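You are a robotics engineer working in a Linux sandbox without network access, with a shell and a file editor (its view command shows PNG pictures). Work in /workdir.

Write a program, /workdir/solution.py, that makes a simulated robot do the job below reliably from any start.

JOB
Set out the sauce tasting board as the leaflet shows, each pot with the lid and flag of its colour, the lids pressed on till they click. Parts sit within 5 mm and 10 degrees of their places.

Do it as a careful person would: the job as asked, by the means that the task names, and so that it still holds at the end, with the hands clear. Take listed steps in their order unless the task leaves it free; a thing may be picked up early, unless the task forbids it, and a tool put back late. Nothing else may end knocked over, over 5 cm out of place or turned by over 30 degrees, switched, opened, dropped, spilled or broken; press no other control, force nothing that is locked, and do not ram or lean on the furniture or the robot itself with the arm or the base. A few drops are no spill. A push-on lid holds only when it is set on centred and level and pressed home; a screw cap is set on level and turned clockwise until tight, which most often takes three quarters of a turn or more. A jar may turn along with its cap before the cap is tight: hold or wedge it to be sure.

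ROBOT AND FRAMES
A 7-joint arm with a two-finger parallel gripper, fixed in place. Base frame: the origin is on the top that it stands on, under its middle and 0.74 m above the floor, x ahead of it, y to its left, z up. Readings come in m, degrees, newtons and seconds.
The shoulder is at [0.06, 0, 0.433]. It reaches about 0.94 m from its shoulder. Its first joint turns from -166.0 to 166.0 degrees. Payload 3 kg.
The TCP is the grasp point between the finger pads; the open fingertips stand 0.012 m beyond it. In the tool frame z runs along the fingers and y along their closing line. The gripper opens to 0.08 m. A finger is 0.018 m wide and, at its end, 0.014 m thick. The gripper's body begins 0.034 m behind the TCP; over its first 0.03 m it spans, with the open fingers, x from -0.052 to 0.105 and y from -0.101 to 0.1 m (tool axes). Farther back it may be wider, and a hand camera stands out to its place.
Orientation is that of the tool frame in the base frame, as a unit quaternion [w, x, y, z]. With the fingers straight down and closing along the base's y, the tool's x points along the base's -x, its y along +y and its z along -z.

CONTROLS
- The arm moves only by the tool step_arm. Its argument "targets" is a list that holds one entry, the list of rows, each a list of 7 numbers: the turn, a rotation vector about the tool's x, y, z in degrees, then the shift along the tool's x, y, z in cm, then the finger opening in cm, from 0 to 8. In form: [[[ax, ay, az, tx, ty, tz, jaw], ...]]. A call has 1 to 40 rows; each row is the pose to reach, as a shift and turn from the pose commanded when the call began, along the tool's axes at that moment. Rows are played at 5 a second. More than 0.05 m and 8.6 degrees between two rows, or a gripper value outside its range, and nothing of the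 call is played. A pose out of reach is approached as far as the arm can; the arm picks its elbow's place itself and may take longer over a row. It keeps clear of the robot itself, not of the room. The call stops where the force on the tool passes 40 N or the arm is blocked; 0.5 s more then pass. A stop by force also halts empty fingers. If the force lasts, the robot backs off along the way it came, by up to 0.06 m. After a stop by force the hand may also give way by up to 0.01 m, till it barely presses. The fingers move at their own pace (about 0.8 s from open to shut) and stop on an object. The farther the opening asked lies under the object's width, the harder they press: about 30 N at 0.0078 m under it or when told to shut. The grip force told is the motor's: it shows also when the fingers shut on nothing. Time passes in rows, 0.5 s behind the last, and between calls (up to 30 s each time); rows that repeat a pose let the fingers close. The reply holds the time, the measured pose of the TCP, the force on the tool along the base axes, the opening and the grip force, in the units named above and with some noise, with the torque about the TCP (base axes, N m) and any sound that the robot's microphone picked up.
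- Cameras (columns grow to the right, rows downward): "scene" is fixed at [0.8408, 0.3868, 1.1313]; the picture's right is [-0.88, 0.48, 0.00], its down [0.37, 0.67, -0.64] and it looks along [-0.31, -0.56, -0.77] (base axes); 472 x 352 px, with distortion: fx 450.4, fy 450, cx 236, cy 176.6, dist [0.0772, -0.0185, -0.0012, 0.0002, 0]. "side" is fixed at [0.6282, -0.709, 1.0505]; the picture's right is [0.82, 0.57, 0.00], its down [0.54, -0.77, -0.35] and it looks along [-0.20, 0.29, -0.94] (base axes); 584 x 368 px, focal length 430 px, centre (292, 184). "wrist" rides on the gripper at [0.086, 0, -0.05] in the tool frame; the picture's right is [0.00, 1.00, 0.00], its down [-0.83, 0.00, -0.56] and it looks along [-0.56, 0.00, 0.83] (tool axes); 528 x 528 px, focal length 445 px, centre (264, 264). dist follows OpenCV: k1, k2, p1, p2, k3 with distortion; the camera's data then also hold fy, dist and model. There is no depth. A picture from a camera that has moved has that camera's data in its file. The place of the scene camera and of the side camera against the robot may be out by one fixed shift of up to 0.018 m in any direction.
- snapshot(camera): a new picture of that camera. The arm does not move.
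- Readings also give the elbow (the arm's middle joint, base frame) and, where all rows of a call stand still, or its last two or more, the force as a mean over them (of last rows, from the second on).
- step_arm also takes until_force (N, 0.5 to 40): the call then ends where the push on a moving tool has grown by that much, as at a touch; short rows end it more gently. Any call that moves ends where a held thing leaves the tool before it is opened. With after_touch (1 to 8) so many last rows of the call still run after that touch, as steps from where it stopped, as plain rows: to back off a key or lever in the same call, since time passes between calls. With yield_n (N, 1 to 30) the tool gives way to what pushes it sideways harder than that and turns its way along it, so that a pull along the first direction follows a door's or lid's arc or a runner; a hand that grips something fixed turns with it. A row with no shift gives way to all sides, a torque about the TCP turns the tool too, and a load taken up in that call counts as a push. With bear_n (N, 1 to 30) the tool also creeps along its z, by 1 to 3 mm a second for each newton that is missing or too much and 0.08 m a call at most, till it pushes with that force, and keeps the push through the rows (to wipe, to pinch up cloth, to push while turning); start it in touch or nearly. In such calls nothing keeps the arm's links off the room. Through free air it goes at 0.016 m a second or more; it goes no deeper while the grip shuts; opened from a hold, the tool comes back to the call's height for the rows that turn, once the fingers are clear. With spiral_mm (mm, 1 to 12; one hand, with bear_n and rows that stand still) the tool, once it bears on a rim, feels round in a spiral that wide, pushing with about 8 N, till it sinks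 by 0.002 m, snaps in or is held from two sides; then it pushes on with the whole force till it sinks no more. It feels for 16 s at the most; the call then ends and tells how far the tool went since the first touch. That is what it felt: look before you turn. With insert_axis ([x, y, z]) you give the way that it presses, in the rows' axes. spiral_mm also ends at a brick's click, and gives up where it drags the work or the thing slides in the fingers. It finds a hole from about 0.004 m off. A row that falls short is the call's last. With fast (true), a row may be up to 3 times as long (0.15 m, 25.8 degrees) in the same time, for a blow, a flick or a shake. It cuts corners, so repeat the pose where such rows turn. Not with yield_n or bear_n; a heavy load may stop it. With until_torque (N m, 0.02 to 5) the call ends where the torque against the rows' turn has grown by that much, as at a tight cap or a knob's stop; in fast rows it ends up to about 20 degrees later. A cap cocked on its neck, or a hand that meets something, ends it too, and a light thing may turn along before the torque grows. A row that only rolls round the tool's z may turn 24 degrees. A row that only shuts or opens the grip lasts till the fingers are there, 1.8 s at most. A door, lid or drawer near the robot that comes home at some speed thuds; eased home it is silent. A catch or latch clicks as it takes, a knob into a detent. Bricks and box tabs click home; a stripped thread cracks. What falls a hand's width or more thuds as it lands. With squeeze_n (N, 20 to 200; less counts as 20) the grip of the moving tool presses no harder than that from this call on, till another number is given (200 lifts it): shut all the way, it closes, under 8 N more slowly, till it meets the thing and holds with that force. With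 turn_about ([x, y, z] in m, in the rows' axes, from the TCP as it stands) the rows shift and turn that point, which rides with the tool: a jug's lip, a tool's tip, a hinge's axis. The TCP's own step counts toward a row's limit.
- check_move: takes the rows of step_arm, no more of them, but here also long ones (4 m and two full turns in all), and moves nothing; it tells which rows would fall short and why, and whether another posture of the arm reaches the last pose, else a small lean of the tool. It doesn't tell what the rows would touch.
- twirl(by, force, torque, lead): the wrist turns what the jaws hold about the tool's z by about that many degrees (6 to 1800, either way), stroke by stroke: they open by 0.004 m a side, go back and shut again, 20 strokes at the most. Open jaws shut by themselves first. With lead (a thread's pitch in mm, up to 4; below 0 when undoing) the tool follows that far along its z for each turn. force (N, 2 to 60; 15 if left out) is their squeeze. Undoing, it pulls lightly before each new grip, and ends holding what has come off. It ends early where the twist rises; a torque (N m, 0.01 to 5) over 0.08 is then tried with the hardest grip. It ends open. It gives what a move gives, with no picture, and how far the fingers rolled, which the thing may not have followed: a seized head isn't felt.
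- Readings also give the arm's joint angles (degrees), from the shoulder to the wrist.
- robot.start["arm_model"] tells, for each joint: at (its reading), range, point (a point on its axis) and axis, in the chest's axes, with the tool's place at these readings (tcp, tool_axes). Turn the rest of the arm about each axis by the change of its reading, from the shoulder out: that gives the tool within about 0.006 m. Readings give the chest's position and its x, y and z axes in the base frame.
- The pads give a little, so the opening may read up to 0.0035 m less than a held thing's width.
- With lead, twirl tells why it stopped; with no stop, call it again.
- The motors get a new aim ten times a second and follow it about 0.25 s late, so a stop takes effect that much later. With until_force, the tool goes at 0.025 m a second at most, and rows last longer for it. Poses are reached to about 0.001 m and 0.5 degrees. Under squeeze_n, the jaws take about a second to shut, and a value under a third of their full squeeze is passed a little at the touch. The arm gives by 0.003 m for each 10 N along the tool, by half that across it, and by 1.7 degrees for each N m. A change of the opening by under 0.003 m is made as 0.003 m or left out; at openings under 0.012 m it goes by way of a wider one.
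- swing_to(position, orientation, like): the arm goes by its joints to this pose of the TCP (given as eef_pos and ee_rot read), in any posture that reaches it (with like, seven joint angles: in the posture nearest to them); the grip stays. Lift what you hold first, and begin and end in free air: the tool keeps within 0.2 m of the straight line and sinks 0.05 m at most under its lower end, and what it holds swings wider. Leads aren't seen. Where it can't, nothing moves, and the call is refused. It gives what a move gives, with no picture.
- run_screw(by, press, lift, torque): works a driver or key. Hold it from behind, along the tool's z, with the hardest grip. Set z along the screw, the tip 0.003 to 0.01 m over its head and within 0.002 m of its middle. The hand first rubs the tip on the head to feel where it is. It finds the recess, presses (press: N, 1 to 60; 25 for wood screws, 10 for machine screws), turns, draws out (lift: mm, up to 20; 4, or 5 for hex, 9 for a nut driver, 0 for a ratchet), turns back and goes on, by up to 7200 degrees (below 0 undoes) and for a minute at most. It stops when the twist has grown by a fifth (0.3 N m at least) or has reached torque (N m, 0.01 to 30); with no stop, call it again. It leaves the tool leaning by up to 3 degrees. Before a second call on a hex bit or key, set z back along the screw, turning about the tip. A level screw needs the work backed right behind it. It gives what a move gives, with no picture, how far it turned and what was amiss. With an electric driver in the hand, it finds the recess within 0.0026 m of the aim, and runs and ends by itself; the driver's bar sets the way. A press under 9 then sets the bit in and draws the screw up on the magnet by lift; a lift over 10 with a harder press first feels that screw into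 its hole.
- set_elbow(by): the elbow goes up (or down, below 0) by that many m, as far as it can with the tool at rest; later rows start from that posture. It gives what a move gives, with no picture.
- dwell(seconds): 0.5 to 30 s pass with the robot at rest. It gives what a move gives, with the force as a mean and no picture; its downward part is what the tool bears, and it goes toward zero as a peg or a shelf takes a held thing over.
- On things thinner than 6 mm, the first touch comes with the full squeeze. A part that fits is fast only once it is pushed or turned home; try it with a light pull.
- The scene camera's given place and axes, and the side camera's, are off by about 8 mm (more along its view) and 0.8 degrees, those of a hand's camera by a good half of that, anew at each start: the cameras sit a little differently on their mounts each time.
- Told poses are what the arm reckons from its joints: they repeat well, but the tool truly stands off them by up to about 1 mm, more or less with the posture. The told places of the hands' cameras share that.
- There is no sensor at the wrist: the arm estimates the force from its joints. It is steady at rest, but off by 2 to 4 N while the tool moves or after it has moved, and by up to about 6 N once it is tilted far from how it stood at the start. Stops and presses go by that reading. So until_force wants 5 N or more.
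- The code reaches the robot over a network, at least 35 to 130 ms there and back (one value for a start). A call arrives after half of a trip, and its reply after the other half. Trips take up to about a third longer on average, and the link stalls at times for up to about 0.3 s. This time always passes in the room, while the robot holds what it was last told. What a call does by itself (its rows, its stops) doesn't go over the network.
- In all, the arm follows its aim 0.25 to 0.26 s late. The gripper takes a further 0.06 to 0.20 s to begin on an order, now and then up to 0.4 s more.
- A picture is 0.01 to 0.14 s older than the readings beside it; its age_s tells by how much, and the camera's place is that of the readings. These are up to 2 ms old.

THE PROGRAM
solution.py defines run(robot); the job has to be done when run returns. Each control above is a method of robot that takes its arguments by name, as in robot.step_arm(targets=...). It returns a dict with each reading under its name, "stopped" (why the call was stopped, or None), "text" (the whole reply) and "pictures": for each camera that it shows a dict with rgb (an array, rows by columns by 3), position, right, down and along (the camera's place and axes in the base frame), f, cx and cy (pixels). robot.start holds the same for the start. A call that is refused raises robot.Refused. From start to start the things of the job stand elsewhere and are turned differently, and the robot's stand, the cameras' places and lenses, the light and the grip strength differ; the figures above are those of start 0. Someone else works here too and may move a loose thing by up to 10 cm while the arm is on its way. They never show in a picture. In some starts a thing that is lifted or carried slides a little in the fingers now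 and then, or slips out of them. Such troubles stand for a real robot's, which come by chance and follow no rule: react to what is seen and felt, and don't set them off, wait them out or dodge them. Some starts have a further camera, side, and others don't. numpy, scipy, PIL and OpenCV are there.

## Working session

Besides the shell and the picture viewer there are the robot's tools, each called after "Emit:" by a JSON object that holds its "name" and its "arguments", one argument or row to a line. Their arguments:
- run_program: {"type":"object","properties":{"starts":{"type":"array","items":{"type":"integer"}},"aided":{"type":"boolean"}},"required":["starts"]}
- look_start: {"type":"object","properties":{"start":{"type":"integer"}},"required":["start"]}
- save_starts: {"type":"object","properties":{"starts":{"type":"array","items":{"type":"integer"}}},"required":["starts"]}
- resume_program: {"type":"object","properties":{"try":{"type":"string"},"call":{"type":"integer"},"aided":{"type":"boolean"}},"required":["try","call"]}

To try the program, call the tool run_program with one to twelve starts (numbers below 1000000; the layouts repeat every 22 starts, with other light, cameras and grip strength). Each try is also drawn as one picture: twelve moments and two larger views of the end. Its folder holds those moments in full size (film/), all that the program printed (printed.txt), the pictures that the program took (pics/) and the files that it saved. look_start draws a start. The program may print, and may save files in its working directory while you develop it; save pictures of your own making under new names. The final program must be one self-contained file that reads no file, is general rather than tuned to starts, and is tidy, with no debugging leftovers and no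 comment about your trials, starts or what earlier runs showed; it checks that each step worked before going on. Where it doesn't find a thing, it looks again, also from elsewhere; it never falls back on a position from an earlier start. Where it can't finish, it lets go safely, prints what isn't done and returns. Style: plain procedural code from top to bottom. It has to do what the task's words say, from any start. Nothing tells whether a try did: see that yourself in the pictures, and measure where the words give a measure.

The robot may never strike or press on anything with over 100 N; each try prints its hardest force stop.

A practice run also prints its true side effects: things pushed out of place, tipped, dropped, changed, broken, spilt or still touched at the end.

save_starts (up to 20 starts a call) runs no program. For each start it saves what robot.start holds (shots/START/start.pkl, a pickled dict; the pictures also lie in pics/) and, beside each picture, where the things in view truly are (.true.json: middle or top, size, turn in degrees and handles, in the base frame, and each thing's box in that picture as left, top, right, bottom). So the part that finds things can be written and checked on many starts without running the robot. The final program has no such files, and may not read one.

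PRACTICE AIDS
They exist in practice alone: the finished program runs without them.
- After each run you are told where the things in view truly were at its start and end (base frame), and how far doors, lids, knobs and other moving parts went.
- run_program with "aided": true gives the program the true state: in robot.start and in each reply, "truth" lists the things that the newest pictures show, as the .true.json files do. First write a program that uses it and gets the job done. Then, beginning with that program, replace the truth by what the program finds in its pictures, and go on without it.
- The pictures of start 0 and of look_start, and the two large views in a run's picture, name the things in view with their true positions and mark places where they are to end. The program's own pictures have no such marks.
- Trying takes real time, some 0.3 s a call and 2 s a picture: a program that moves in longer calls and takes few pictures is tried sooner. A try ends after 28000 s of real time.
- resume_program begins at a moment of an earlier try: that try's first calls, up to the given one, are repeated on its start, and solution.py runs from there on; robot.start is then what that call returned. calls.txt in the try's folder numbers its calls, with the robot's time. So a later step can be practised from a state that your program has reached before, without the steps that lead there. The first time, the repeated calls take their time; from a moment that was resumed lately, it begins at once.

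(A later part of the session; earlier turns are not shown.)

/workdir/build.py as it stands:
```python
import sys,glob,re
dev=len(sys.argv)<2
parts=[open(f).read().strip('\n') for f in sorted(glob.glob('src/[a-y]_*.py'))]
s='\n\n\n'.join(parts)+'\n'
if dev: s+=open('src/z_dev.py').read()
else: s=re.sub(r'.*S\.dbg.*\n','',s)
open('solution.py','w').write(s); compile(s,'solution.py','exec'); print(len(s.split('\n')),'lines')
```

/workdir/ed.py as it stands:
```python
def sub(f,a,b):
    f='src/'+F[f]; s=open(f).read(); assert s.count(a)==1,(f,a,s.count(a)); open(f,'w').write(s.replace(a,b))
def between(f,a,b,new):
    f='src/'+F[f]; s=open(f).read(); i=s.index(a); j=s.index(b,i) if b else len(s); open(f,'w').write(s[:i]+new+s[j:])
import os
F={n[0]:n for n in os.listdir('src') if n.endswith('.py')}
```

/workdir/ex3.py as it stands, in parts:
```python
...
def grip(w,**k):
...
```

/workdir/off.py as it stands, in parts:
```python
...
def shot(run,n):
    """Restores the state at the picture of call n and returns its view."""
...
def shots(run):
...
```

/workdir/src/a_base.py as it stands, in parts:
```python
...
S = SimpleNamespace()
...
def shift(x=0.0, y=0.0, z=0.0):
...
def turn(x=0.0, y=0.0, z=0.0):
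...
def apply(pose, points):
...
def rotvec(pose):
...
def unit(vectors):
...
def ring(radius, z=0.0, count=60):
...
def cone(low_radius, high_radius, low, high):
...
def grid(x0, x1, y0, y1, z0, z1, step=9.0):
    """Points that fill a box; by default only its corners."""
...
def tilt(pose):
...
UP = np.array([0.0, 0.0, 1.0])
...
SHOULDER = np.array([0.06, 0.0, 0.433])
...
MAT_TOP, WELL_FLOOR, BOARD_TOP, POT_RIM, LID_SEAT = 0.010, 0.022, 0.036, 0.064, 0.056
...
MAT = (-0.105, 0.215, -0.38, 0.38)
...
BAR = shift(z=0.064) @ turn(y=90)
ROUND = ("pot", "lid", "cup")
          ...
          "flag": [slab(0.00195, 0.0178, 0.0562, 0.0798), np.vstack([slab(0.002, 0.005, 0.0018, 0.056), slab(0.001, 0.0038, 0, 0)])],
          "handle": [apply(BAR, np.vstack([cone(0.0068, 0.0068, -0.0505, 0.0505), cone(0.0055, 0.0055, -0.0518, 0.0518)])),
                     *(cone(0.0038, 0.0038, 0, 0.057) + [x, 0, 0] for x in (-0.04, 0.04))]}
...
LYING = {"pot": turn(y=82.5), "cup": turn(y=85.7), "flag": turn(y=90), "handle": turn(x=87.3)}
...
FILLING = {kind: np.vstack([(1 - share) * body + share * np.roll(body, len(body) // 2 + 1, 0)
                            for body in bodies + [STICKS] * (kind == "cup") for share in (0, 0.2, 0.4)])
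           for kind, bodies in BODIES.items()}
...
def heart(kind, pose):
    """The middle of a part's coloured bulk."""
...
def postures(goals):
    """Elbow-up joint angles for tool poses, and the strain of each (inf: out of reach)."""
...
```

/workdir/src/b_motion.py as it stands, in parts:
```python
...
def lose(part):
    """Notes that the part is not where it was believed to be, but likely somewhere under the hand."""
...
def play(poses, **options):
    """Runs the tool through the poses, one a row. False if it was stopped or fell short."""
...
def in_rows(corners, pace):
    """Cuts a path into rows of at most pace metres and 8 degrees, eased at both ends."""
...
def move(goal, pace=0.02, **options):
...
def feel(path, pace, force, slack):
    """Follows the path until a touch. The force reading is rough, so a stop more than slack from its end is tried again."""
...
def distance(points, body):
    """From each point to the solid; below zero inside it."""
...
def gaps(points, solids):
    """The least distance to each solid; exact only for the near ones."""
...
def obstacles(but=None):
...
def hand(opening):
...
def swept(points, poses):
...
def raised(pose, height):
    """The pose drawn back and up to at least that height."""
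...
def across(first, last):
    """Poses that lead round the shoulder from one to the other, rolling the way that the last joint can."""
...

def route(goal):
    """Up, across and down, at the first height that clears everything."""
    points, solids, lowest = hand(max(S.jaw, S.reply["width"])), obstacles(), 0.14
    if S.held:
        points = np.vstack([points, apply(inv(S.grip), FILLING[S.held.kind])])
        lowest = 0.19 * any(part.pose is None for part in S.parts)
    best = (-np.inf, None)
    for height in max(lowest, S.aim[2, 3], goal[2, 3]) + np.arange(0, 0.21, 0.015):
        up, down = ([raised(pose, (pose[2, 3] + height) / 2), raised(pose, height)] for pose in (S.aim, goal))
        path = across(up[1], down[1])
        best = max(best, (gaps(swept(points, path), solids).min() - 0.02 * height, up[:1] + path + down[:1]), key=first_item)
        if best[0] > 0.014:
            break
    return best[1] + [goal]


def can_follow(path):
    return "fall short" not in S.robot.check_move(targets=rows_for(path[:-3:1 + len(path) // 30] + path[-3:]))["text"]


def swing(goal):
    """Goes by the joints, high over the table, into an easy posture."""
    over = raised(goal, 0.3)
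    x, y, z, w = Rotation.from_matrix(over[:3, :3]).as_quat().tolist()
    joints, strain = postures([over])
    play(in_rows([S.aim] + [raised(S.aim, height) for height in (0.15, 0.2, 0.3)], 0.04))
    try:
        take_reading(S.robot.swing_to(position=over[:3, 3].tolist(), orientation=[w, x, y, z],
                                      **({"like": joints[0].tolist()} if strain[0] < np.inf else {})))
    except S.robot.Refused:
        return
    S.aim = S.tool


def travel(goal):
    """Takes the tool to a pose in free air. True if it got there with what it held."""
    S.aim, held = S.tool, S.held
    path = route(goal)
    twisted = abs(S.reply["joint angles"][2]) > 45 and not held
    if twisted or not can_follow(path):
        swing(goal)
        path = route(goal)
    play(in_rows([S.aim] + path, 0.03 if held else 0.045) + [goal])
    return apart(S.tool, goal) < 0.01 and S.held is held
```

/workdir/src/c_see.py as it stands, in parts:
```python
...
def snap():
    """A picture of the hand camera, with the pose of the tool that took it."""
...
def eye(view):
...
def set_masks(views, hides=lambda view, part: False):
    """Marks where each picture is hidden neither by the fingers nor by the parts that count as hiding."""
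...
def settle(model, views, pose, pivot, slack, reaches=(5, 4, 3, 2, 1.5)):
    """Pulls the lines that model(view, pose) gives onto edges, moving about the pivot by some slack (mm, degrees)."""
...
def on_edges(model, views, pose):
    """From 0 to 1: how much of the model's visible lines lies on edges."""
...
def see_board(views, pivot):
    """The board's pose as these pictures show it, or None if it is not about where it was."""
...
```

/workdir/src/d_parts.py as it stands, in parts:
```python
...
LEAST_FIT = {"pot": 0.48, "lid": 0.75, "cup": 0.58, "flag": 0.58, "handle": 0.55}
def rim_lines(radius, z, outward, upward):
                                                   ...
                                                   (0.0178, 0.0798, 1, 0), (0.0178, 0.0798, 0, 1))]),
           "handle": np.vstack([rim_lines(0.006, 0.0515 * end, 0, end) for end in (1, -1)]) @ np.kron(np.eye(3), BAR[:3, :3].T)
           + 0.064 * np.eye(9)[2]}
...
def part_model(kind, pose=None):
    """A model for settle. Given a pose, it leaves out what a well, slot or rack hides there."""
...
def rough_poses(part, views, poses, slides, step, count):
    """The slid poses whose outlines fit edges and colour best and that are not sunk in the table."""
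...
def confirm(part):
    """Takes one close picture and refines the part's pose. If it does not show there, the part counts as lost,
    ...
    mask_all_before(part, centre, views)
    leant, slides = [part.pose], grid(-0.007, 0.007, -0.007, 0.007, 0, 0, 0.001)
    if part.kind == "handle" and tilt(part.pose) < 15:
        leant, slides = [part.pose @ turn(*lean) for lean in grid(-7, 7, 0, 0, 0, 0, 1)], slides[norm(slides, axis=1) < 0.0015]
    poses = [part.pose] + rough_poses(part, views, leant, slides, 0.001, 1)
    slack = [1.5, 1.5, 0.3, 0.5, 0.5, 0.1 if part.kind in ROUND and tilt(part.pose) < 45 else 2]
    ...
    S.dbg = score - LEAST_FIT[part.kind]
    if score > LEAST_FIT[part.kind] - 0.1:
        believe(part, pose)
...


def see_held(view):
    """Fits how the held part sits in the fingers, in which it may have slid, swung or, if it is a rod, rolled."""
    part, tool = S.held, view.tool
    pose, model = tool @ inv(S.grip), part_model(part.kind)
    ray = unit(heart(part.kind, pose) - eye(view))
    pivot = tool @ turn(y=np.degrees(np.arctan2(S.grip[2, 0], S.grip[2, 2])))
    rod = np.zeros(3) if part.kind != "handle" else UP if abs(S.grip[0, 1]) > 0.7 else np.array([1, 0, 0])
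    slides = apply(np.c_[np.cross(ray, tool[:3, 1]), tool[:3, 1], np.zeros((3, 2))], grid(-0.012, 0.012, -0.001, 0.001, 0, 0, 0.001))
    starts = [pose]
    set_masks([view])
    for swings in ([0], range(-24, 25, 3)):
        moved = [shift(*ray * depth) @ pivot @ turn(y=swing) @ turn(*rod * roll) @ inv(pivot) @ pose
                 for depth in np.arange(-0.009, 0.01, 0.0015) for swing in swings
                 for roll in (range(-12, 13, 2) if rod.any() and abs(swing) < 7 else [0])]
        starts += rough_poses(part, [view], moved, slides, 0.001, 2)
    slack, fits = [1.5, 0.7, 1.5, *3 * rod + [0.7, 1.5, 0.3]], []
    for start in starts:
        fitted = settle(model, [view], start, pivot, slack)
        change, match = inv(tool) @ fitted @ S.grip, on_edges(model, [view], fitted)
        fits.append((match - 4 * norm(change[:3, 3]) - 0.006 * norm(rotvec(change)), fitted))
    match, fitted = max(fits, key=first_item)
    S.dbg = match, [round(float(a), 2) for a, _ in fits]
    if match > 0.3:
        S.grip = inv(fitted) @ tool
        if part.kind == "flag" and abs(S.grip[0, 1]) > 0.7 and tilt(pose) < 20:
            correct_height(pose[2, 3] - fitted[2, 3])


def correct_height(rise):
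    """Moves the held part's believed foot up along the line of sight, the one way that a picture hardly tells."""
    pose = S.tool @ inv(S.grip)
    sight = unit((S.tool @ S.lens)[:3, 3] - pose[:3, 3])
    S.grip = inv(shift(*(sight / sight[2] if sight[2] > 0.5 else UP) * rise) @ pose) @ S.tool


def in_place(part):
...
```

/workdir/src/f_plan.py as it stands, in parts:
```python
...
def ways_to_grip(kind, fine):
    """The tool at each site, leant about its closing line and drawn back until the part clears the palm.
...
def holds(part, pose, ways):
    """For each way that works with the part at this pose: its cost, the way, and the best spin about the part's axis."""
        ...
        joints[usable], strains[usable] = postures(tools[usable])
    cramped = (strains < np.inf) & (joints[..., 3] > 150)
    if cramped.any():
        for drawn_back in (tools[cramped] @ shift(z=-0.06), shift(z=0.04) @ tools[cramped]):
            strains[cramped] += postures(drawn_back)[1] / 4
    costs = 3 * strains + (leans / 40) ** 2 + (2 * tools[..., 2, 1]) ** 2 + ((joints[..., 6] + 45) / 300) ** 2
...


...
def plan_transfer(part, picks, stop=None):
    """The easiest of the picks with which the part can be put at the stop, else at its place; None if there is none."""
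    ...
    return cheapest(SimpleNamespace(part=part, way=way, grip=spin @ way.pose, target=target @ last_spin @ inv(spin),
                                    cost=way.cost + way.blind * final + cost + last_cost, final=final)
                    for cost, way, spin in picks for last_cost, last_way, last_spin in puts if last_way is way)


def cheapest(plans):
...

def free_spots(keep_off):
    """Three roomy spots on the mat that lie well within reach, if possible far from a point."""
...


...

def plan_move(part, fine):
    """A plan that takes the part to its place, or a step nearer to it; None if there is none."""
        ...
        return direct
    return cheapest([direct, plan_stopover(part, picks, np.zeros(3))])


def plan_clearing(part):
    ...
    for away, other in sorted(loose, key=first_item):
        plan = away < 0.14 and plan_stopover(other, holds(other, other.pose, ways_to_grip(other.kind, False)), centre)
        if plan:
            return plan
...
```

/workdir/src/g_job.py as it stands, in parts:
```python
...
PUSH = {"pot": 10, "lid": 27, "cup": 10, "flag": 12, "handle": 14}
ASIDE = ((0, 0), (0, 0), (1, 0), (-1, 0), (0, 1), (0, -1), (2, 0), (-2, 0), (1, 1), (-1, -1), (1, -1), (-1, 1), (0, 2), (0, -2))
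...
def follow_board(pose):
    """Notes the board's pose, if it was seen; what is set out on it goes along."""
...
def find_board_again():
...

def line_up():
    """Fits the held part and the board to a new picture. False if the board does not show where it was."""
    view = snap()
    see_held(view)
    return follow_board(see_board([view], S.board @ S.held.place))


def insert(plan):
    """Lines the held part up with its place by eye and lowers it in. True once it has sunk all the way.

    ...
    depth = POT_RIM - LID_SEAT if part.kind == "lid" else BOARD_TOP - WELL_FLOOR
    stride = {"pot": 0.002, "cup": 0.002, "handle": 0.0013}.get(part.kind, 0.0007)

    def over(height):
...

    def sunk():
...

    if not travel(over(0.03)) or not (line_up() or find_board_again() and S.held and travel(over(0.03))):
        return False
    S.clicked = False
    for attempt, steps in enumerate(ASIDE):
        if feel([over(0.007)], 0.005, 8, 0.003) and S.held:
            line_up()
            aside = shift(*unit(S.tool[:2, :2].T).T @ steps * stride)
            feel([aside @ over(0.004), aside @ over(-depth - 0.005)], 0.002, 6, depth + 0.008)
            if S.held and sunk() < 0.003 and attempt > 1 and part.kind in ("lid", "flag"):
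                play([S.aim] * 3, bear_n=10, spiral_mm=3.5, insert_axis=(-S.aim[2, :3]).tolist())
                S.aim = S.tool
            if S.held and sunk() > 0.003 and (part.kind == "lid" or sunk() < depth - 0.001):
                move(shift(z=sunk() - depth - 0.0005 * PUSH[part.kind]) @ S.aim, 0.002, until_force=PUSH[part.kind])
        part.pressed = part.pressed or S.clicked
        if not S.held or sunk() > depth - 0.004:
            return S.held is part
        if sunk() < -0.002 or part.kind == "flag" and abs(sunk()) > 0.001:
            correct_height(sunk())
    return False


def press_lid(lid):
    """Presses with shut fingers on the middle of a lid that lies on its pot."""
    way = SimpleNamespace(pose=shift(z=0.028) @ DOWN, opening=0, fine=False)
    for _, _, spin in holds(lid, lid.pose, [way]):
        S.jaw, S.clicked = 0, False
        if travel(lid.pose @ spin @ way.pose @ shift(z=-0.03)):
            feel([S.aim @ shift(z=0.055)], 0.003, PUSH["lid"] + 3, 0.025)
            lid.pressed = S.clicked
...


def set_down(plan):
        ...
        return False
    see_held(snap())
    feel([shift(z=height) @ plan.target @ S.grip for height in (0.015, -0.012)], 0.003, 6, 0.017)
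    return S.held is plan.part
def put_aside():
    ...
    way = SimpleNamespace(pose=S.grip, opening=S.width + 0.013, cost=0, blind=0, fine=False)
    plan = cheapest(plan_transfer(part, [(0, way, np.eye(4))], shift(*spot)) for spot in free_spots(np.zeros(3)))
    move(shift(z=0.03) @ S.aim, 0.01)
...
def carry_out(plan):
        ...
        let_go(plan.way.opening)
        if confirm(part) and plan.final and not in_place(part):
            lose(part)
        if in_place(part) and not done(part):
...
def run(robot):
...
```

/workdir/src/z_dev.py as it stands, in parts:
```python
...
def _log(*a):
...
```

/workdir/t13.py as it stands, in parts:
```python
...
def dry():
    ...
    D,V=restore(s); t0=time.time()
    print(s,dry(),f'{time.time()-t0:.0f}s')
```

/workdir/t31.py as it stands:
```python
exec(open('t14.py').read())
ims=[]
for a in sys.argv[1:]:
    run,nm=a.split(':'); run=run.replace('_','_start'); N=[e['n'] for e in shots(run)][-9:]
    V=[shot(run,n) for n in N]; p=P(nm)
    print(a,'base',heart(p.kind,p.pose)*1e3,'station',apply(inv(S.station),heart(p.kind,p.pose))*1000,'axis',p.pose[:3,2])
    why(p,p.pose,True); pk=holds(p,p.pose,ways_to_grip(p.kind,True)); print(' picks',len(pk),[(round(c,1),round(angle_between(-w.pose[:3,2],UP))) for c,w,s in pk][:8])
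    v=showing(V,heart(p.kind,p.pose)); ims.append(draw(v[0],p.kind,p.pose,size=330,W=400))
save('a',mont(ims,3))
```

```bash
cd /workdir && python3 - <<'EOF'
exec(open('ed.py').read())
between('a','          "handle": [apply(BAR','RIMS = ','''          "handle": [apply(BAR, cone(0.007, 0.007, -0.052, 0.052)),
                     *(np.vstack([cone(0.004, 0.004, 0.0012, 0.057), ring(0.0028)]) + [x, 0, 0] for x in (-0.04, 0.04))]}
''')
sub('d',"rim_lines(0.006, 0.0515 * end, 0, end)","rim_lines(0.007, 0.052 * end, 0, end)")
sub('d',"score > LEAST_FIT[part.kind] - 0.1:","score > LEAST_FIT[part.kind] - 0.045:")
between('d','def see_held','def correct_height','''def see_held(view):
    """Fits how the held part sits in the fingers, in which it may have slid, swung or rolled. False if nothing fits."""
    part, tool = S.held, view.tool
    pose, model = tool @ inv(S.grip), part_model(part.kind)
    ray = unit(heart(part.kind, pose) - eye(view))
    pivot = tool @ turn(y=np.degrees(np.arctan2(S.grip[2, 0], S.grip[2, 2])))
    by_leg = abs(S.grip[0, 1]) > 0.7 and part.kind == "handle"
    rolls_about = UP if by_leg else np.array([part.kind in ("handle", "lid"), 0, 0])
    slides = apply(np.c_[np.cross(ray, tool[:3, 1]), tool[:3, 1], np.zeros((3, 2))], grid(-0.012, 0.012, -0.001, 0.001, 0, 0, 0.001))
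    slack, fits = [1.5, 0.7, 1.5, *3 * rolls_about + [0.7, 1.5, 0.3]], []
    set_masks([view])

    def try_from(start):
        fitted = settle(model, [view], start, pivot, slack)
        change, match = inv(tool) @ fitted @ S.grip, on_edges(model, [view], fitted)
        fits.append((match - 4 * norm(change[:3, 3]) - min(0.15, 0.008 * norm(rotvec(change))), match, fitted))

    try_from(pose)
    for swings in ([0], range(-24, 25, 3)):
        moved = [shift(*ray * depth) @ pivot @ turn(y=swing) @ turn(*rolls_about * roll) @ inv(pivot) @ pose
                 for depth in np.arange(-0.009, 0.01, 0.0015) for swing in swings
                 for roll in (range(-12, 13, 2) if rolls_about.any() and abs(swing) < 7 else [0])]
        for start in rough_poses(part, [view], moved, slides, 0.001, 2):
            try_from(start)
    merit, match, fitted = max(fits, key=first_item)
    S.dbg = match, [round(float(a[0]), 2) for a in fits]
    if merit > 0.3:
        S.grip = inv(fitted) @ tool
        if part.kind == "flag" and abs(S.grip[0, 1]) > 0.7 and tilt(pose) < 20:
            correct_height(pose[2, 3] - fitted[2, 3])
    return match > LEAST_FIT[part.kind] - 0.2


''')
between('b','def route','def can_follow','''def way_up(pose, height, points, solids):
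    """Poses that lead from this one up to the height: straight up, or slanting where the arm or the room call for it."""
    rises = np.linspace(0, height - pose[2, 3], 5)[1:]
    outward = unit((pose[:3, 3] - SHOULDER) * [1, 1, 0])
    ways = (UP, 3 * UP - pose[:3, 2], UP - pose[:3, 2], 5 * UP + outward, 2 * UP + outward)
    paths = [[shift(*way / way[2] * rise) @ pose for rise in rises] for way in ways]
    paths.append([raised(pose, pose[2, 3] + rise) for rise in rises])
    strains = np.minimum(postures(np.vstack(paths))[1], 100).reshape(len(paths), -1).mean(1)
    room = [min(gaps(swept(points, path), solids).min(), 0.008) for path in paths]
    return paths[np.argmax(room - 0.0005 * strains - 0.0002 * np.arange(len(paths)))]


def route(goal):
    """Up, across and down, at the first height that clears everything."""
    points, solids, lowest = hand(max(S.jaw, S.reply["width"])), obstacles(), 0.14
    if S.held:
        points = np.vstack([points, apply(inv(S.grip), FILLING[S.held.kind])])
        lowest = 0.19 * any(part.pose is None for part in S.parts)
    best = (-np.inf, None)
    for height in max(lowest, S.aim[2, 3], goal[2, 3]) + np.arange(0, 0.21, 0.015):
        up, down = (way_up(pose, height, points, solids) for pose in (S.aim, goal))
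        path = up + across(up[-1], down[-1]) + down[::-1]
        room = gaps(swept(points, path[3:-3]), solids).min()
        best = max(best, (room - 0.02 * height, path), key=first_item)
        if room > 0.016:
            break
    return best[1] + [goal]


''')
sub('b','''    twisted = abs(S.reply["joint angles"][2]) > 45 and not held
''','''    twisted = not held and (abs(S.reply["joint angles"][2]) > 45 or abs(S.reply["joint angles"][4]) > 110)
''')
sub('b','''    play(in_rows([S.aim] + [raised(S.aim, height) for height in (0.15, 0.2, 0.3)], 0.04))
''','''    play(in_rows([S.aim] + route(raised(S.aim, 0.3)), 0.04))
''')
sub('f',"(strains < np.inf) & (joints[..., 3] > 150)","(strains < np.inf) & (np.abs(joints[..., 3] - 115) > 35)")
sub('f',"cramped = ","extreme = "); sub('f',"if cramped.any()","if extreme.any()")
sub('f',"(tools[cramped] @ shift(z=-0.06), shift(z=0.04) @ tools[cramped])","(tools[extreme] @ shift(z=-0.06), shift(z=0.04) @ tools[extreme])")
sub('f',"strains[cramped]","strains[extreme]")
between('f','def free_spots','def plan_move','''def free_spots(part, keep_off=SHOULDER):
    """Three roomy spots on the mat for the part that lie well within reach, if possible far from a point."""
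    spots = apply(S.station, grid(MAT[0] + 0.04, MAT[1] - 0.05, MAT[2] + 0.04, MAT[3] - 0.04, MAT_TOP, MAT_TOP, 0.01))
    room = np.min([distance(spots + 0.004 * UP, body) for body in obstacles(but=part)[2:]], axis=0)
    awkward = (norm((spots - SHOULDER)[:, :2], axis=1) - 0.48) ** 2 + np.maximum(0, 0.18 - norm(spots - keep_off, axis=1))
    merit, best = np.where(room > 0.033, np.minimum(room, 0.085) - awkward, -np.inf), []
    while len(best) < 3 and merit.max() > -np.inf:
        best.append(spots[merit.argmax()])
        merit[norm(spots - best[-1], axis=1) < 0.09] = -np.inf
    return best


def plan_stopover(part, picks, spots):
    """A plan that stands the part on one of the spots, or else lays it there, so that it can be taken on from there."""
    upright, ways = [np.eye(4)] * (part.kind in ROUND), ways_to_grip(part.kind, False)
    lying = [turn(z=heading) @ LYING[part.kind] for heading in range(0, 360, 30) if part.kind in LYING and tilt(part.pose) > 40]
    plans = []
    for attitudes in (upright, lying):
        for spot in spots:
            for attitude in attitudes:
                points = apply(attitude, FILLING[part.kind])
                stop = shift(*spot - [*(points.min(0) + points.max(0))[:2] / 2, points[:, 2].min()]) @ attitude
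                clear = gaps(apply(stop, FILLING[part.kind]), obstacles(but=part)[2:]).min() > 0.004
                plan = clear and plan_transfer(part, picks, stop)
                later = holds(part, stop, ways) if plan else []
                standing = later and upright and attitudes is lying and plan_transfer(part, later, shift(*spot))
                onward = cheapest([plan_transfer(part, later), standing])
                if onward:
                    plan.cost += onward.cost
                    plans.append(plan)
            if plans and attitudes is lying:
                break
        if plans:
            break
    return cheapest(plans)


''')
sub('f',"cost=way.cost + way.blind * final + cost + last_cost","cost=way.cost + (way.blind if final else 4) + cost + last_cost")
sub('f',"plan_stopover(part, picks, np.zeros(3))","plan_stopover(part, picks, free_spots(part))")
sub('f',"ways_to_grip(other.kind, False)), centre)","ways_to_grip(other.kind, False)),\n                                             free_spots(other, centre))")
sub('g',"free_spots(np.zeros(3))","free_spots(part)")
between('g','    S.clicked = False\n    for attempt','def press_lid','''    S.clicked = False
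    for attempt, steps in enumerate(ASIDE):
        if feel([over(hover)], 0.005, 8, 0.003) and S.held:
            if not all(line_up()) and attempt > 1:
                return False
            aside = shift(*unit(S.tool[:2, :2].T).T @ steps * stride)
            feel([aside @ over(0.005), aside @ over(-depth - 0.008)], 0.002, 6, depth + 0.011)
            S.dbg = _log('peck', round(sunk() * 1000, 1))
            if S.held and sunk() < 0.004 and attempt > 1 and part.kind in ("lid", "flag"):
                play([S.aim] * 3, bear_n=10, spiral_mm=3.5, insert_axis=(-S.aim[2, :3]).tolist())
                S.aim = S.tool
                S.dbg = _log('spiral', round(sunk() * 1000, 1))
            if sunk() > depth + 0.0065:
                return False
            if S.held and sunk() > 0.004 and (part.kind == "lid" or sunk() < depth - 0.001):
                move(shift(z=sunk() - depth - 0.0005 * PUSH[part.kind]) @ S.aim, 0.002, until_force=PUSH[part.kind])
                S.dbg = _log('push', round(sunk() * 1000, 1))
        part.pressed = part.pressed or S.clicked
        if not S.held or S.clicked or sunk() > 0.8 * depth:
            return S.held is part
        if sunk() < -0.002 or part.kind == "flag" and abs(sunk()) > 0.0015:
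            correct_height(sunk())
    return False


''')
sub('g','''    stride = {''','''    hover = 0.007 if part.kind in ROUND else 0.02
    stride = {''')
sub('g',"not (line_up() or find_board_again()","not (line_up()[1] or find_board_again()")
between('g','def line_up','def insert','''def line_up():
    """Fits the held part and the board to a new picture, and tells for each whether it showed."""
    view = snap()
    return see_held(view), follow_board(see_board([view], S.board @ S.held.place))


''')
sub('g','''    see_held(snap())
    feel([shift(z=height) @ plan.target @ S.grip for height in (0.015, -0.012)], 0.003, 6, 0.017)''','''    if not plan.way.blind:
        see_held(snap())
    feel([shift(z=height) @ plan.target @ S.grip for height in (0.015, -0.035)], 0.003, 6, 0.04)''')
sub('g',"if confirm(part) and plan.final and not in_place(part):\n            lose(part)","""if confirm(part) and plan.final and not in_place(part):
            lose(part)""")
sub('d','''    if part.kind == "handle" and tilt(part.pose) < 15:
        leant, slides = [part.pose @ turn(*lean) for lean in grid(-7, 7, 0, 0, 0, 0, 1)], slides[norm(slides, axis=1) < 0.0015]
''','''    if part.kind == "handle" and tilt(part.pose) < 15 or part.kind == "flag" and in_place(part):
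        leans = grid(-7, 7, 0, 0, 0, 0, 1) if part.kind == "handle" else grid(-4, 4, -4, 4, 0, 0, 1)
        leant, slides = [part.pose @ turn(*lean) for lean in leans], slides[norm(slides, axis=1) < 0.0015]
''')
EOF
python3 build.py; cat > t35.py <<'EOF'
exec(open('t13.py').read())
for a in sys.argv[1:]:
    run,*n=a.split(':'); run=run.replace('_','_start'); v=shot(run,int(n[0]) if n else shots(run)[-1]['n']); t0=time.time(); print(a,dry(),f'{time.time()-t0:.0f}s')
EOF
python3 t35.py 018_0 018_14 018_20 018_18 018_8 & python3 t32.py | tail -7; wait
```

```text
1491 lines
[207.87 248.39 189.99] 25 24
[199.48 253.42 189.99] 25 24
[194.15 245.65 189.99] 25 24
[190.55 239.07 174.99] 25 9
[186.96 232.49 159.99] 25 10
[183.36 225.9  144.99] 5 14
[179.77 219.32 129.99] 5 9
018_0 gC*PARK* 12.5(10,10) gC*PARK* 7.1(26,60) bH 5.3(24,24) bH 8.4(27,27) 6s
018_14 gC*PARK*FINE 13.8(16,17) gC*PARK* 7.0(26,60) bH 5.5(24,24) bH 6.1(17,17) 10s
018_20 gC*PARK* 13.2(20,22) gC*PARK* 7.5(26,60) bH 6.9(17,17) bH 5.7(27,27) 6s
018_18 ['green']cup NONE bH 5.7(24,24) 5s
018_8 oC*PARK*FINE 13.6(18,17) oC*PARK* 6.8(26,60) ['orange']flag NONE bH 3.6(6,6) bH 3.9(6,6) 10s
```

```bash
cd /workdir
python3 t31.py 018_8:orange_flag 018_18:green_cup | cut -c1-200
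```

```text
018_8:orange_flag base [217.47 400.94  29.14] station [ 75.87 192.59  29.14] axis [ 0.08 -0.97  0.23]
 unreachable 11 reachable 4
  way22 b66 spin0 lean11 strain0.0 tips board -1 palm gpot -5
  way0 b66 spin1 lean11 strain0.1 tips board -1 palm gpot -5
  way1 b60 spin1 lean17 strain0.7 tips board -1 palm gpot -8
  way21 b60 spin0 lean17 strain0.4 tips board -1 palm gpot -8
 picks 0 []
018_18:green_cup base [185.94 221.89  59.36] station [-39.13 -68.41  59.36] axis [-0.96 -0.27 -0.03]
 unreachable 172 reachable 454
  way87 b90 spin0 lean2 strain0.9 tips yflag 14 palm oflag -1
  way77 b114 spin12 lean22 strain0.0 tips yflag -2 palm yflag -1
  way85 b102 spin0 lean10 strain0.1 tips yflag 7 palm yflag -1
  way98 b102 spin12 lean10 strain0.1 tips yflag 7 palm yflag -1
 picks 0 []
```

Emit:
{"name": "run_program", "arguments": {
  "starts": [2,5,8,14,18,20,21],
  "aided": true
}}

```text
start 2: the program ran to its end; ended at 781 s after 459 calls; force stops 0; side effects: none; picture: runs/019_start2/film.png
truly, at the start (base frame, m): maple sauce pot middle [0.45, -0.722, 0.031], turned -170.0 degrees; yellow flag middle [0.44, -0.326, 0.05], turned 90.0 degrees; ginger sauce pot middle [0.319, -0.687, 0.031], turned 35.0 degrees; orange flag middle [0.44, -0.462, 0.05], turned 90.0 degrees; chilli sauce pot middle [0.504, -0.574, 0.027], turned -112.0 degrees; red flag middle [0.44, -0.258, 0.05], turned 90.0 degrees; herb sauce pot middle [0.156, -0.638, 0.027], turned -173.0 degrees; green flag middle [0.44, -0.394, 0.05], turned 90.0 degrees; celery cup middle [0.24, -0.597, 0.055], turned 90.0 degrees; carrot cup middle [0.208, -0.722, 0.055], turned -131.0 degrees; board handle middle [0.238, -0.12, 0.046], turned 90.0 degrees; board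 handle middle [0.238, -0.04, 0.046], turned 90.0 degrees; yellow pot lid middle [0.355, -0.123, 0.016], turned 90.0 degrees; orange pot lid middle [0.471, -0.165, 0.016], turned 145.0 degrees; red pot lid middle [0.355, -0.033, 0.016], turned 90.0 degrees; green pot lid middle [0.445, -0.001, 0.016], turned 147.0 degrees
truly, at the end (base frame, m): maple sauce pot middle [0.317, -0.469, 0.043], turned -27.0 degrees; yellow flag middle [0.269, -0.468, 0.062], turned -90.0 degrees; ginger sauce pot middle [0.317, -0.396, 0.043], turned 42.0 degrees; orange flag middle [0.269, -0.396, 0.062], turned 90.0 degrees; chilli sauce pot middle [0.317, -0.324, 0.043], turned -85.0 degrees; red flag middle [0.267, -0.324, 0.062], turned -90.0 degrees; herb sauce pot middle [0.317, -0.252, 0.043], turned -125.0 degrees; green flag middle [0.267, -0.252, 0.062], turned 90.0 degrees; celery cup middle [0.226, -0.432, 0.067], turned 113.0 degrees; carrot cup middle [0.227, -0.288, 0.067], turned -103.0 degrees; board handle middle [0.275, -0.204, 0.058], turned 90.0 degrees; board handle middle [0.274, -0.516, 0.058], turned -90.0 degrees; yellow pot lid middle [0.317, -0.469, 0.062], turned -148.0 degrees; orange pot lid middle [0.317, -0.396, 0.062], turned 92.0 degrees; red pot lid middle [0.317, -0.324, 0.062], turned -18.0 degrees; green pot lid middle [0.317, -0.252, 0.062], turned 146.0 degrees
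The board is set out.

start 5: the program ran to its end; ended at 632 s after 359 calls; force stops 0; side effects: none; picture: runs/019_start5/film.png
truly, at the start (base frame, m): maple sauce pot middle [0.486, -0.728, 0.031], turned 82.0 degrees; yellow flag middle [0.44, -0.326, 0.05], turned 90.0 degrees; ginger sauce pot middle [0.485, -0.568, 0.031], turned 146.0 degrees; orange flag middle [0.44, -0.462, 0.05], turned 90.0 degrees; chilli sauce pot middle [0.489, -0.273, 0.031], turned 175.0 degrees; red flag middle [0.44, -0.258, 0.05], turned 90.0 degrees; herb sauce pot middle [0.395, -0.499, 0.031], turned -2.0 degrees; green flag middle [0.44, -0.394, 0.05], turned 90.0 degrees; celery cup middle [0.334, -0.591, 0.055], turned -46.0 degrees; carrot cup middle [0.26, -0.708, 0.055], turned -35.0 degrees; board handle middle [0.238, -0.12, 0.046], turned 90.0 degrees; board handle middle [0.238, -0.04, 0.046], turned 90.0 degrees; yellow pot lid middle [0.355, -0.123, 0.016], turned 90.0 degrees; orange pot lid middle [0.457, -0.182, 0.016], turned -119.0 degrees; red pot lid middle [0.31, 0.031, 0.013], turned 30.0 degrees; green pot lid middle [0.493, 0.007, 0.012], turned -74.0 degrees
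truly, at the end (base frame, m): maple sauce pot middle [0.317, -0.469, 0.043], turned -162.0 degrees; ginger sauce pot middle [0.317, -0.396, 0.043], turned 138.0 degrees; orange flag middle [0.269, -0.396, 0.062], turned 90.0 degrees; chilli sauce pot middle [0.317, -0.324, 0.043], turned 135.0 degrees; red flag middle [0.267, -0.324, 0.062], turned -90.0 degrees; herb sauce pot middle [0.316, -0.252, 0.043], turned 109.0 degrees; green flag middle [0.269, -0.252, 0.062], turned 90.0 degrees; celery cup middle [0.226, -0.432, 0.067], turned -71.0 degrees; carrot cup middle [0.226, -0.288, 0.067], turned -60.0 degrees; board handle middle [0.274, -0.517, 0.058], turned -90.0 degrees; board handle middle [0.275, -0.204, 0.058], turned 90.0 degrees; yellow pot lid middle [0.317, -0.469, 0.062], turned -160.0 degrees; orange pot lid middle [0.317, -0.396, 0.062], turned 169.0 degrees; red pot lid middle [0.317, -0.324, 0.062], turned -122.0 degrees; green pot lid middle [0.316, -0.252, 0.062], turned -136.0 degrees; tasting board middle [0.275, -0.36, 0.023], turned 90.0 degrees
The board is set out.

start 8: the program ran to its end; ended at 663 s after 372 calls; force stops 0; side effects: none; picture: runs/019_start8/film.png
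truly, at the start (base frame, m): maple sauce pot middle [0.74, 0.522, 0.031], turned -80.0 degrees; yellow flag middle [0.376, 0.49, 0.05], turned 180.0 degrees; ginger sauce pot middle [0.72, 0.231, 0.031], turned 86.0 degrees; orange flag middle [0.512, 0.49, 0.05], turned 180.0 degrees; chilli sauce pot middle [0.619, 0.501, 0.031], turned -92.0 degrees; red flag middle [0.308, 0.49, 0.05], turned 180.0 degrees; herb sauce pot middle [0.666, 0.435, 0.031], turned 1.0 degrees; green flag middle [0.444, 0.49, 0.05], turned 180.0 degrees; celery cup middle [0.752, 0.43, 0.055], turned -12.0 degrees; carrot cup middle [0.838, 0.337, 0.022], turned 104.0 degrees; board handle middle [0.17, 0.288, 0.046], turned 180.0 degrees; board handle middle [0.09, 0.288, 0.046], turned 180.0 degrees; yellow pot lid middle [0.173, 0.405, 0.016], turned 180.0 degrees; orange pot lid middle [0.198, 0.542, 0.015], turned 136.0 degrees; red pot lid middle [0.074, 0.399, 0.016], turned -46.0 degrees; green pot lid middle [0.054, 0.501, 0.016], turned -150.0 degrees
truly, at the end (base frame, m): maple sauce pot middle [0.518, 0.368, 0.043], turned 58.0 degrees; yellow flag middle [0.518, 0.321, 0.062], turned 0.0 degrees; ginger sauce pot middle [0.446, 0.367, 0.043], turned 116.0 degrees; orange flag middle [0.447, 0.317, 0.062], turned 0.0 degrees; chilli sauce pot middle [0.374, 0.367, 0.043], turned -24.0 degrees; red flag middle [0.374, 0.319, 0.062], turned -180.0 degrees; herb sauce pot middle [0.302, 0.366, 0.043], turned 86.0 degrees; green flag middle [0.302, 0.32, 0.062], turned -180.0 degrees; celery cup middle [0.482, 0.277, 0.067], turned -20.0 degrees; carrot cup middle [0.339, 0.277, 0.067], turned -91.0 degrees; board handle middle [0.566, 0.326, 0.058], turned 0.0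 degrees; board handle middle [0.254, 0.325, 0.058], turned 0.0 degrees; yellow pot lid middle [0.518, 0.368, 0.062], turned -61.0 degrees; orange pot lid middle [0.446, 0.367, 0.062], turned 89.0 degrees; red pot lid middle [0.374, 0.367, 0.062], turned 93.0 degrees; green pot lid middle [0.302, 0.366, 0.062], turned -150.0 degrees
The board is set out.

start 14: the program ran to its end; ended at 709 s after 383 calls; force stops 1, the hardest at 40 N; side effects: none; picture: runs/019_start14/film.png
truly, at the start (base frame, m): maple sauce pot middle [0.505, -0.728, 0.031], turned -15.0 degrees; yellow flag middle [0.49, -0.326, 0.05], turned 90.0 degrees; ginger sauce pot middle [0.308, -0.599, 0.031], turned 72.0 degrees; orange flag middle [0.49, -0.462, 0.05], turned 90.0 degrees; chilli sauce pot middle [0.513, -0.559, 0.031], turned 117.0 degrees; red flag middle [0.49, -0.258, 0.05], turned 90.0 degrees; herb sauce pot middle [0.236, -0.588, 0.031], turned 177.0 degrees; green flag middle [0.49, -0.394, 0.05], turned 90.0 degrees; celery cup middle [0.333, -0.799, 0.021], turned 23.0 degrees; carrot cup middle [0.233, -0.687, 0.055], turned -85.0 degrees; board handle middle [0.288, -0.12, 0.046], turned 90.0 degrees; board handle middle [0.288, -0.04, 0.046], turned 90.0 degrees; yellow pot lid middle [0.405, -0.123, 0.016], turned 90.0 degrees; orange pot lid middle [0.495, -0.123, 0.016], turned 90.0 degrees; red pot lid middle [0.407, 0.016, 0.016], turned -144.0 degrees; green pot lid middle [0.532, 0.014, 0.012], turned 36.0 degrees
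truly, at the end (base frame, m): maple sauce pot middle [0.368, -0.468, 0.043], turned 132.0 degrees; yellow flag middle [0.319, -0.468, 0.062], turned -90.0 degrees; ginger sauce pot middle [0.367, -0.397, 0.043], turned 39.0 degrees; orange flag middle [0.319, -0.396, 0.062], turned 90.0 degrees; chilli sauce pot middle [0.366, -0.324, 0.043], turned 143.0 degrees; red flag middle [0.317, -0.324, 0.062], turned -90.0 degrees; herb sauce pot middle [0.367, -0.253, 0.043], turned -92.0 degrees; green flag middle [0.319, -0.255, 0.062], turned 90.0 degrees; celery cup middle [0.278, -0.432, 0.067], turned -66.0 degrees; carrot cup middle [0.278, -0.288, 0.067], turned -50.0 degrees; board handle middle [0.325, -0.517, 0.058], turned -90.0 degrees; board handle middle [0.326, -0.204, 0.058], turned 90.0 degrees; yellow pot lid middle [0.368, -0.468, 0.062], turned -81.0 degrees; orange pot lid middle [0.367, -0.397, 0.062], turned -9.0 degrees; red pot lid middle [0.366, -0.324, 0.062], turned 110.0 degrees; green pot lid middle [0.367, -0.253, 0.062], turned 34.0 degrees
The board is set out.

start 18: the program ran to its end; ended at 867 s after 401 calls; force stops 0; side effects: none; picture: runs/019_start18/film.png
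truly, at the start (base frame, m): maple sauce pot middle [0.41, -0.004, 0.031], turned -137.0 degrees; yellow flag middle [0.39, 0.324, 0.05], turned 90.0 degrees; ginger sauce pot middle [0.236, -0.063, 0.031], turned 74.0 degrees; orange flag middle [0.39, 0.188, 0.05], turned 90.0 degrees; chilli sauce pot middle [0.456, 0.158, 0.026], turned -63.0 degrees; red flag middle [0.39, 0.392, 0.05], turned 90.0 degrees; herb sauce pot middle [0.472, 0.258, 0.022], turned -88.0 degrees; green flag middle [0.39, 0.256, 0.05], turned 90.0 degrees; celery cup middle [0.215, 0.022, 0.055], turned -166.0 degrees; carrot cup middle [0.349, 0.174, 0.055], turned -6.0 degrees; board handle middle [0.188, 0.53, 0.046], turned 90.0 degrees; board handle middle [0.188, 0.61, 0.046], turned 90.0 degrees; yellow pot lid middle [0.32, 0.556, 0.016], turned 1.0 degrees; orange pot lid middle [0.447, 0.438, 0.014], turned 10.0 degrees; red pot lid middle [0.246, 0.682, 0.013], turned 156.0 degrees; green pot lid middle [0.366, 0.678, 0.014], turned 63.0 degrees
truly, at the end (base frame, m): maple sauce pot middle [0.267, 0.182, 0.043], turned -19.0 degrees; yellow flag middle [0.217, 0.182, 0.062], turned 90.0 degrees; ginger sauce pot middle [0.267, 0.253, 0.043], turned -174.0 degrees; orange flag middle [0.201, 0.281, 0.038], turned -58.0 degrees; chilli sauce pot middle [0.266, 0.326, 0.043], turned -155.0 degrees; red flag middle [0.219, 0.326, 0.062], turned 90.0 degrees; herb sauce pot middle [0.267, 0.398, 0.043], turned 133.0 degrees; green flag middle [0.219, 0.398, 0.062], turned 90.0 degrees; celery cup middle [0.215, 0.022, 0.055], turned -166.0 degrees; carrot cup middle [0.349, 0.174, 0.055], turned -6.0 degrees; board handle middle [0.188, 0.53, 0.046], turned 90.0 degrees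; board handle middle [0.188, 0.61, 0.046], turned 90.0 degrees; yellow pot lid middle [0.267, 0.182, 0.062], turned -53.0 degrees; orange pot lid middle [0.267, 0.253, 0.062], turned -59.0 degrees; red pot lid middle [0.266, 0.326, 0.062], turned 132.0 degrees; green pot lid middle [0.267, 0.398, 0.062], turned 59.0 degrees
Not done: orange flag, green cup, orange cup, black handle, black handle

start 20: the program ran to its end; ended at 749 s after 415 calls; force stops 1, the hardest at 40 N; side effects: none; picture: runs/019_start20/film.png
truly, at the start (base frame, m): maple sauce pot middle [0.532, -0.703, 0.031], turned -69.0 degrees; yellow flag middle [0.49, -0.326, 0.05], turned 90.0 degrees; ginger sauce pot middle [0.439, -0.72, 0.031], turned -73.0 degrees; orange flag middle [0.49, -0.462, 0.05], turned 90.0 degrees; chilli sauce pot middle [0.492, -0.534, 0.031], turned 49.0 degrees; red flag middle [0.49, -0.258, 0.05], turned 90.0 degrees; herb sauce pot middle [0.272, -0.577, 0.031], turned 14.0 degrees; green flag middle [0.49, -0.394, 0.05], turned 90.0 degrees; celery cup middle [0.294, -0.785, 0.021], turned -20.0 degrees; carrot cup middle [0.171, -0.682, 0.021], turned 69.0 degrees; board handle middle [0.288, -0.12, 0.046], turned 90.0 degrees; board handle middle [0.288, -0.04, 0.046], turned 90.0 degrees; yellow pot lid middle [0.429, -0.141, 0.016], turned -72.0 degrees; orange pot lid middle [0.526, -0.148, 0.016], turned -81.0 degrees; red pot lid middle [0.405, -0.033, 0.016], turned 90.0 degrees; green pot lid middle [0.487, 0.034, 0.013], turned -81.0 degrees
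truly, at the end (base frame, m): maple sauce pot middle [0.367, -0.468, 0.043], turned 34.0 degrees; yellow flag middle [0.319, -0.468, 0.062], turned -90.0 degrees; ginger sauce pot middle [0.367, -0.397, 0.043], turned -52.0 degrees; orange flag middle [0.321, -0.396, 0.062], turned 90.0 degrees; chilli sauce pot middle [0.367, -0.325, 0.043], turned 57.0 degrees; red flag middle [0.317, -0.325, 0.062], turned -90.0 degrees; herb sauce pot middle [0.367, -0.253, 0.043], turned 56.0 degrees; green flag middle [0.317, -0.252, 0.062], turned 90.0 degrees; celery cup middle [0.277, -0.433, 0.067], turned 166.0 degrees; carrot cup middle [0.277, -0.287, 0.067], turned -13.0 degrees; board handle middle [0.325, -0.204, 0.058], turned 90.0 degrees; board handle middle [0.325, -0.516, 0.058], turned 90.0 degrees; yellow pot lid middle [0.367, -0.468, 0.062], turned -58.0 degrees; orange pot lid middle [0.367, -0.397, 0.062], turned -144.0 degrees; red pot lid middle [0.367, -0.325, 0.062], turned -132.0 degrees; green pot lid middle [0.367, -0.253, 0.062], turned -112.0 degrees
The board is set out.

start 21: the program ran to its end; ended at 674 s after 356 calls; force stops 0; side effects: none; picture: runs/019_start21/film.png
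truly, at the start (base frame, m): maple sauce pot middle [0.433, -0.736, 0.031], turned 60.0 degrees; yellow flag middle [0.49, -0.376, 0.05], turned 90.0 degrees; ginger sauce pot middle [0.315, -0.736, 0.031], turned -11.0 degrees; orange flag middle [0.49, -0.512, 0.05], turned 90.0 degrees; chilli sauce pot middle [0.578, -0.415, 0.022], turned 94.0 degrees; red flag middle [0.49, -0.308, 0.05], turned 90.0 degrees; herb sauce pot middle [0.285, -0.631, 0.031], turned 33.0 degrees; green flag middle [0.49, -0.444, 0.05], turned 90.0 degrees; celery cup middle [0.164, -0.755, 0.021], turned -100.0 degrees; carrot cup middle [0.472, -0.59, 0.055], turned 85.0 degrees; board handle middle [0.288, -0.17, 0.046], turned 90.0 degrees; board handle middle [0.288, -0.09, 0.046], turned 90.0 degrees; yellow pot lid middle [0.551, -0.25, 0.013], turned 87.0 degrees; orange pot lid middle [0.55, -0.144, 0.013], turned 95.0 degrees; red pot lid middle [0.423, -0.187, 0.016], turned -90.0 degrees; green pot lid middle [0.485, -0.037, 0.016], turned -14.0 degrees
truly, at the end (base frame, m): maple sauce pot middle [0.366, -0.518, 0.043], turned -84.0 degrees; yellow flag middle [0.319, -0.518, 0.062], turned -90.0 degrees; ginger sauce pot middle [0.367, -0.447, 0.043], turned -2.0 degrees; orange flag middle [0.317, -0.446, 0.062], turned 90.0 degrees; chilli sauce pot middle [0.366, -0.374, 0.043], turned -124.0 degrees; red flag middle [0.321, -0.374, 0.062], turned -90.0 degrees; herb sauce pot middle [0.367, -0.302, 0.043], turned 71.0 degrees; green flag middle [0.319, -0.305, 0.062], turned 90.0 degrees; celery cup middle [0.277, -0.483, 0.067], turned -123.0 degrees; carrot cup middle [0.277, -0.338, 0.067], turned 89.0 degrees; board handle middle [0.325, -0.254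, 0.058], turned -90.0 degrees; board handle middle [0.324, -0.566, 0.058], turned 90.0 degrees; yellow pot lid middle [0.366, -0.518, 0.062], turned 37.0 degrees; orange pot lid middle [0.367, -0.447, 0.062], turned 50.0 degrees; red pot lid middle [0.366, -0.374, 0.062], turned -158.0 degrees; green pot lid middle [0.367, -0.302, 0.062], turned -23.0 degrees
The board is set out.
```

```bash
cd /workdir && python3 rep.py 019; python3 st.py 019 | grep bad
```

```text
2 | oP rP [SLIP#70] !lose:yP#70 yP gP oL [SLIP#140] !lose:gL#140 !travel:#140 !insert:gL#140 gL yL rL yF rF oF gF2 gC oC bH bH !confirm:oF#373 oF2 | 781.1 #459 END [] real 1362s pics 119 swings 3
5 | oP gP yP rP oL gL3 yL rL2 yF2 rF oF gF gC [SLIP#271] !lose:oC#271 oC bH bH | 632.2 #359 END [] real 1230s pics 91 swings 1
8 | oP rP gP park:gC#79 yP gL oL rL yL yF rF gF oF gC park:oC#264 park:oC#278 oC bH bH | 663.1 #372 END [] real 1262s pics 91 swings 1
14 | rP oP gP yP !lose:oL#103 rL2 oL3 gL yL yF rF oF gF oC park:gC#277 park:gC#291 gC bH bH | 709.0 #383 END [] real 1305s pics 95 swings 2
18 | lost9:oF#35 rP yP oP gP gL3 oL rL2 yL rF gF yF !lose:oF#299 !insert:oF#299 [stopped in row 11: the arm was blocked; the comman#313] !travel:#313 [stopped in row 8: the arm was blocked; the command#333] !travel:#333 | 866.7 #401 END ['orange_flag', 'green_cup', 'orange_cup', 'black_handle-', 'black_handle+'] real 1531s pics 104 swings 11
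20 | gP rP oP yP oL yL2 [SLIP#139] !lose:gL#139 gL rL yF rF oF gF park:oC#254 park:oC#267 oC park:gC#296 !confirm:gC#300 park:gC#310 park:gC#324 gC bH bH | 749.1 #415 END [] real 1356s pics 101 swings 0
21 | gP oP yP park:rP#79 rP gL yL oL rL yF2 rF oF gF oC park:gC#263 gC bH bH2 | 673.5 #356 END [] real 1207s pics 89 swings 0
bad confirm 019_start2 373 flag -0.06 4.5 4
bad confirm 019_start2 416 flag -0.10 4.7 4
held cup bad 1 [0.52 0.52 0.52 0.52 0.52]
held flag bad 11 [0.44 0.46 0.52 0.6  0.72]
```

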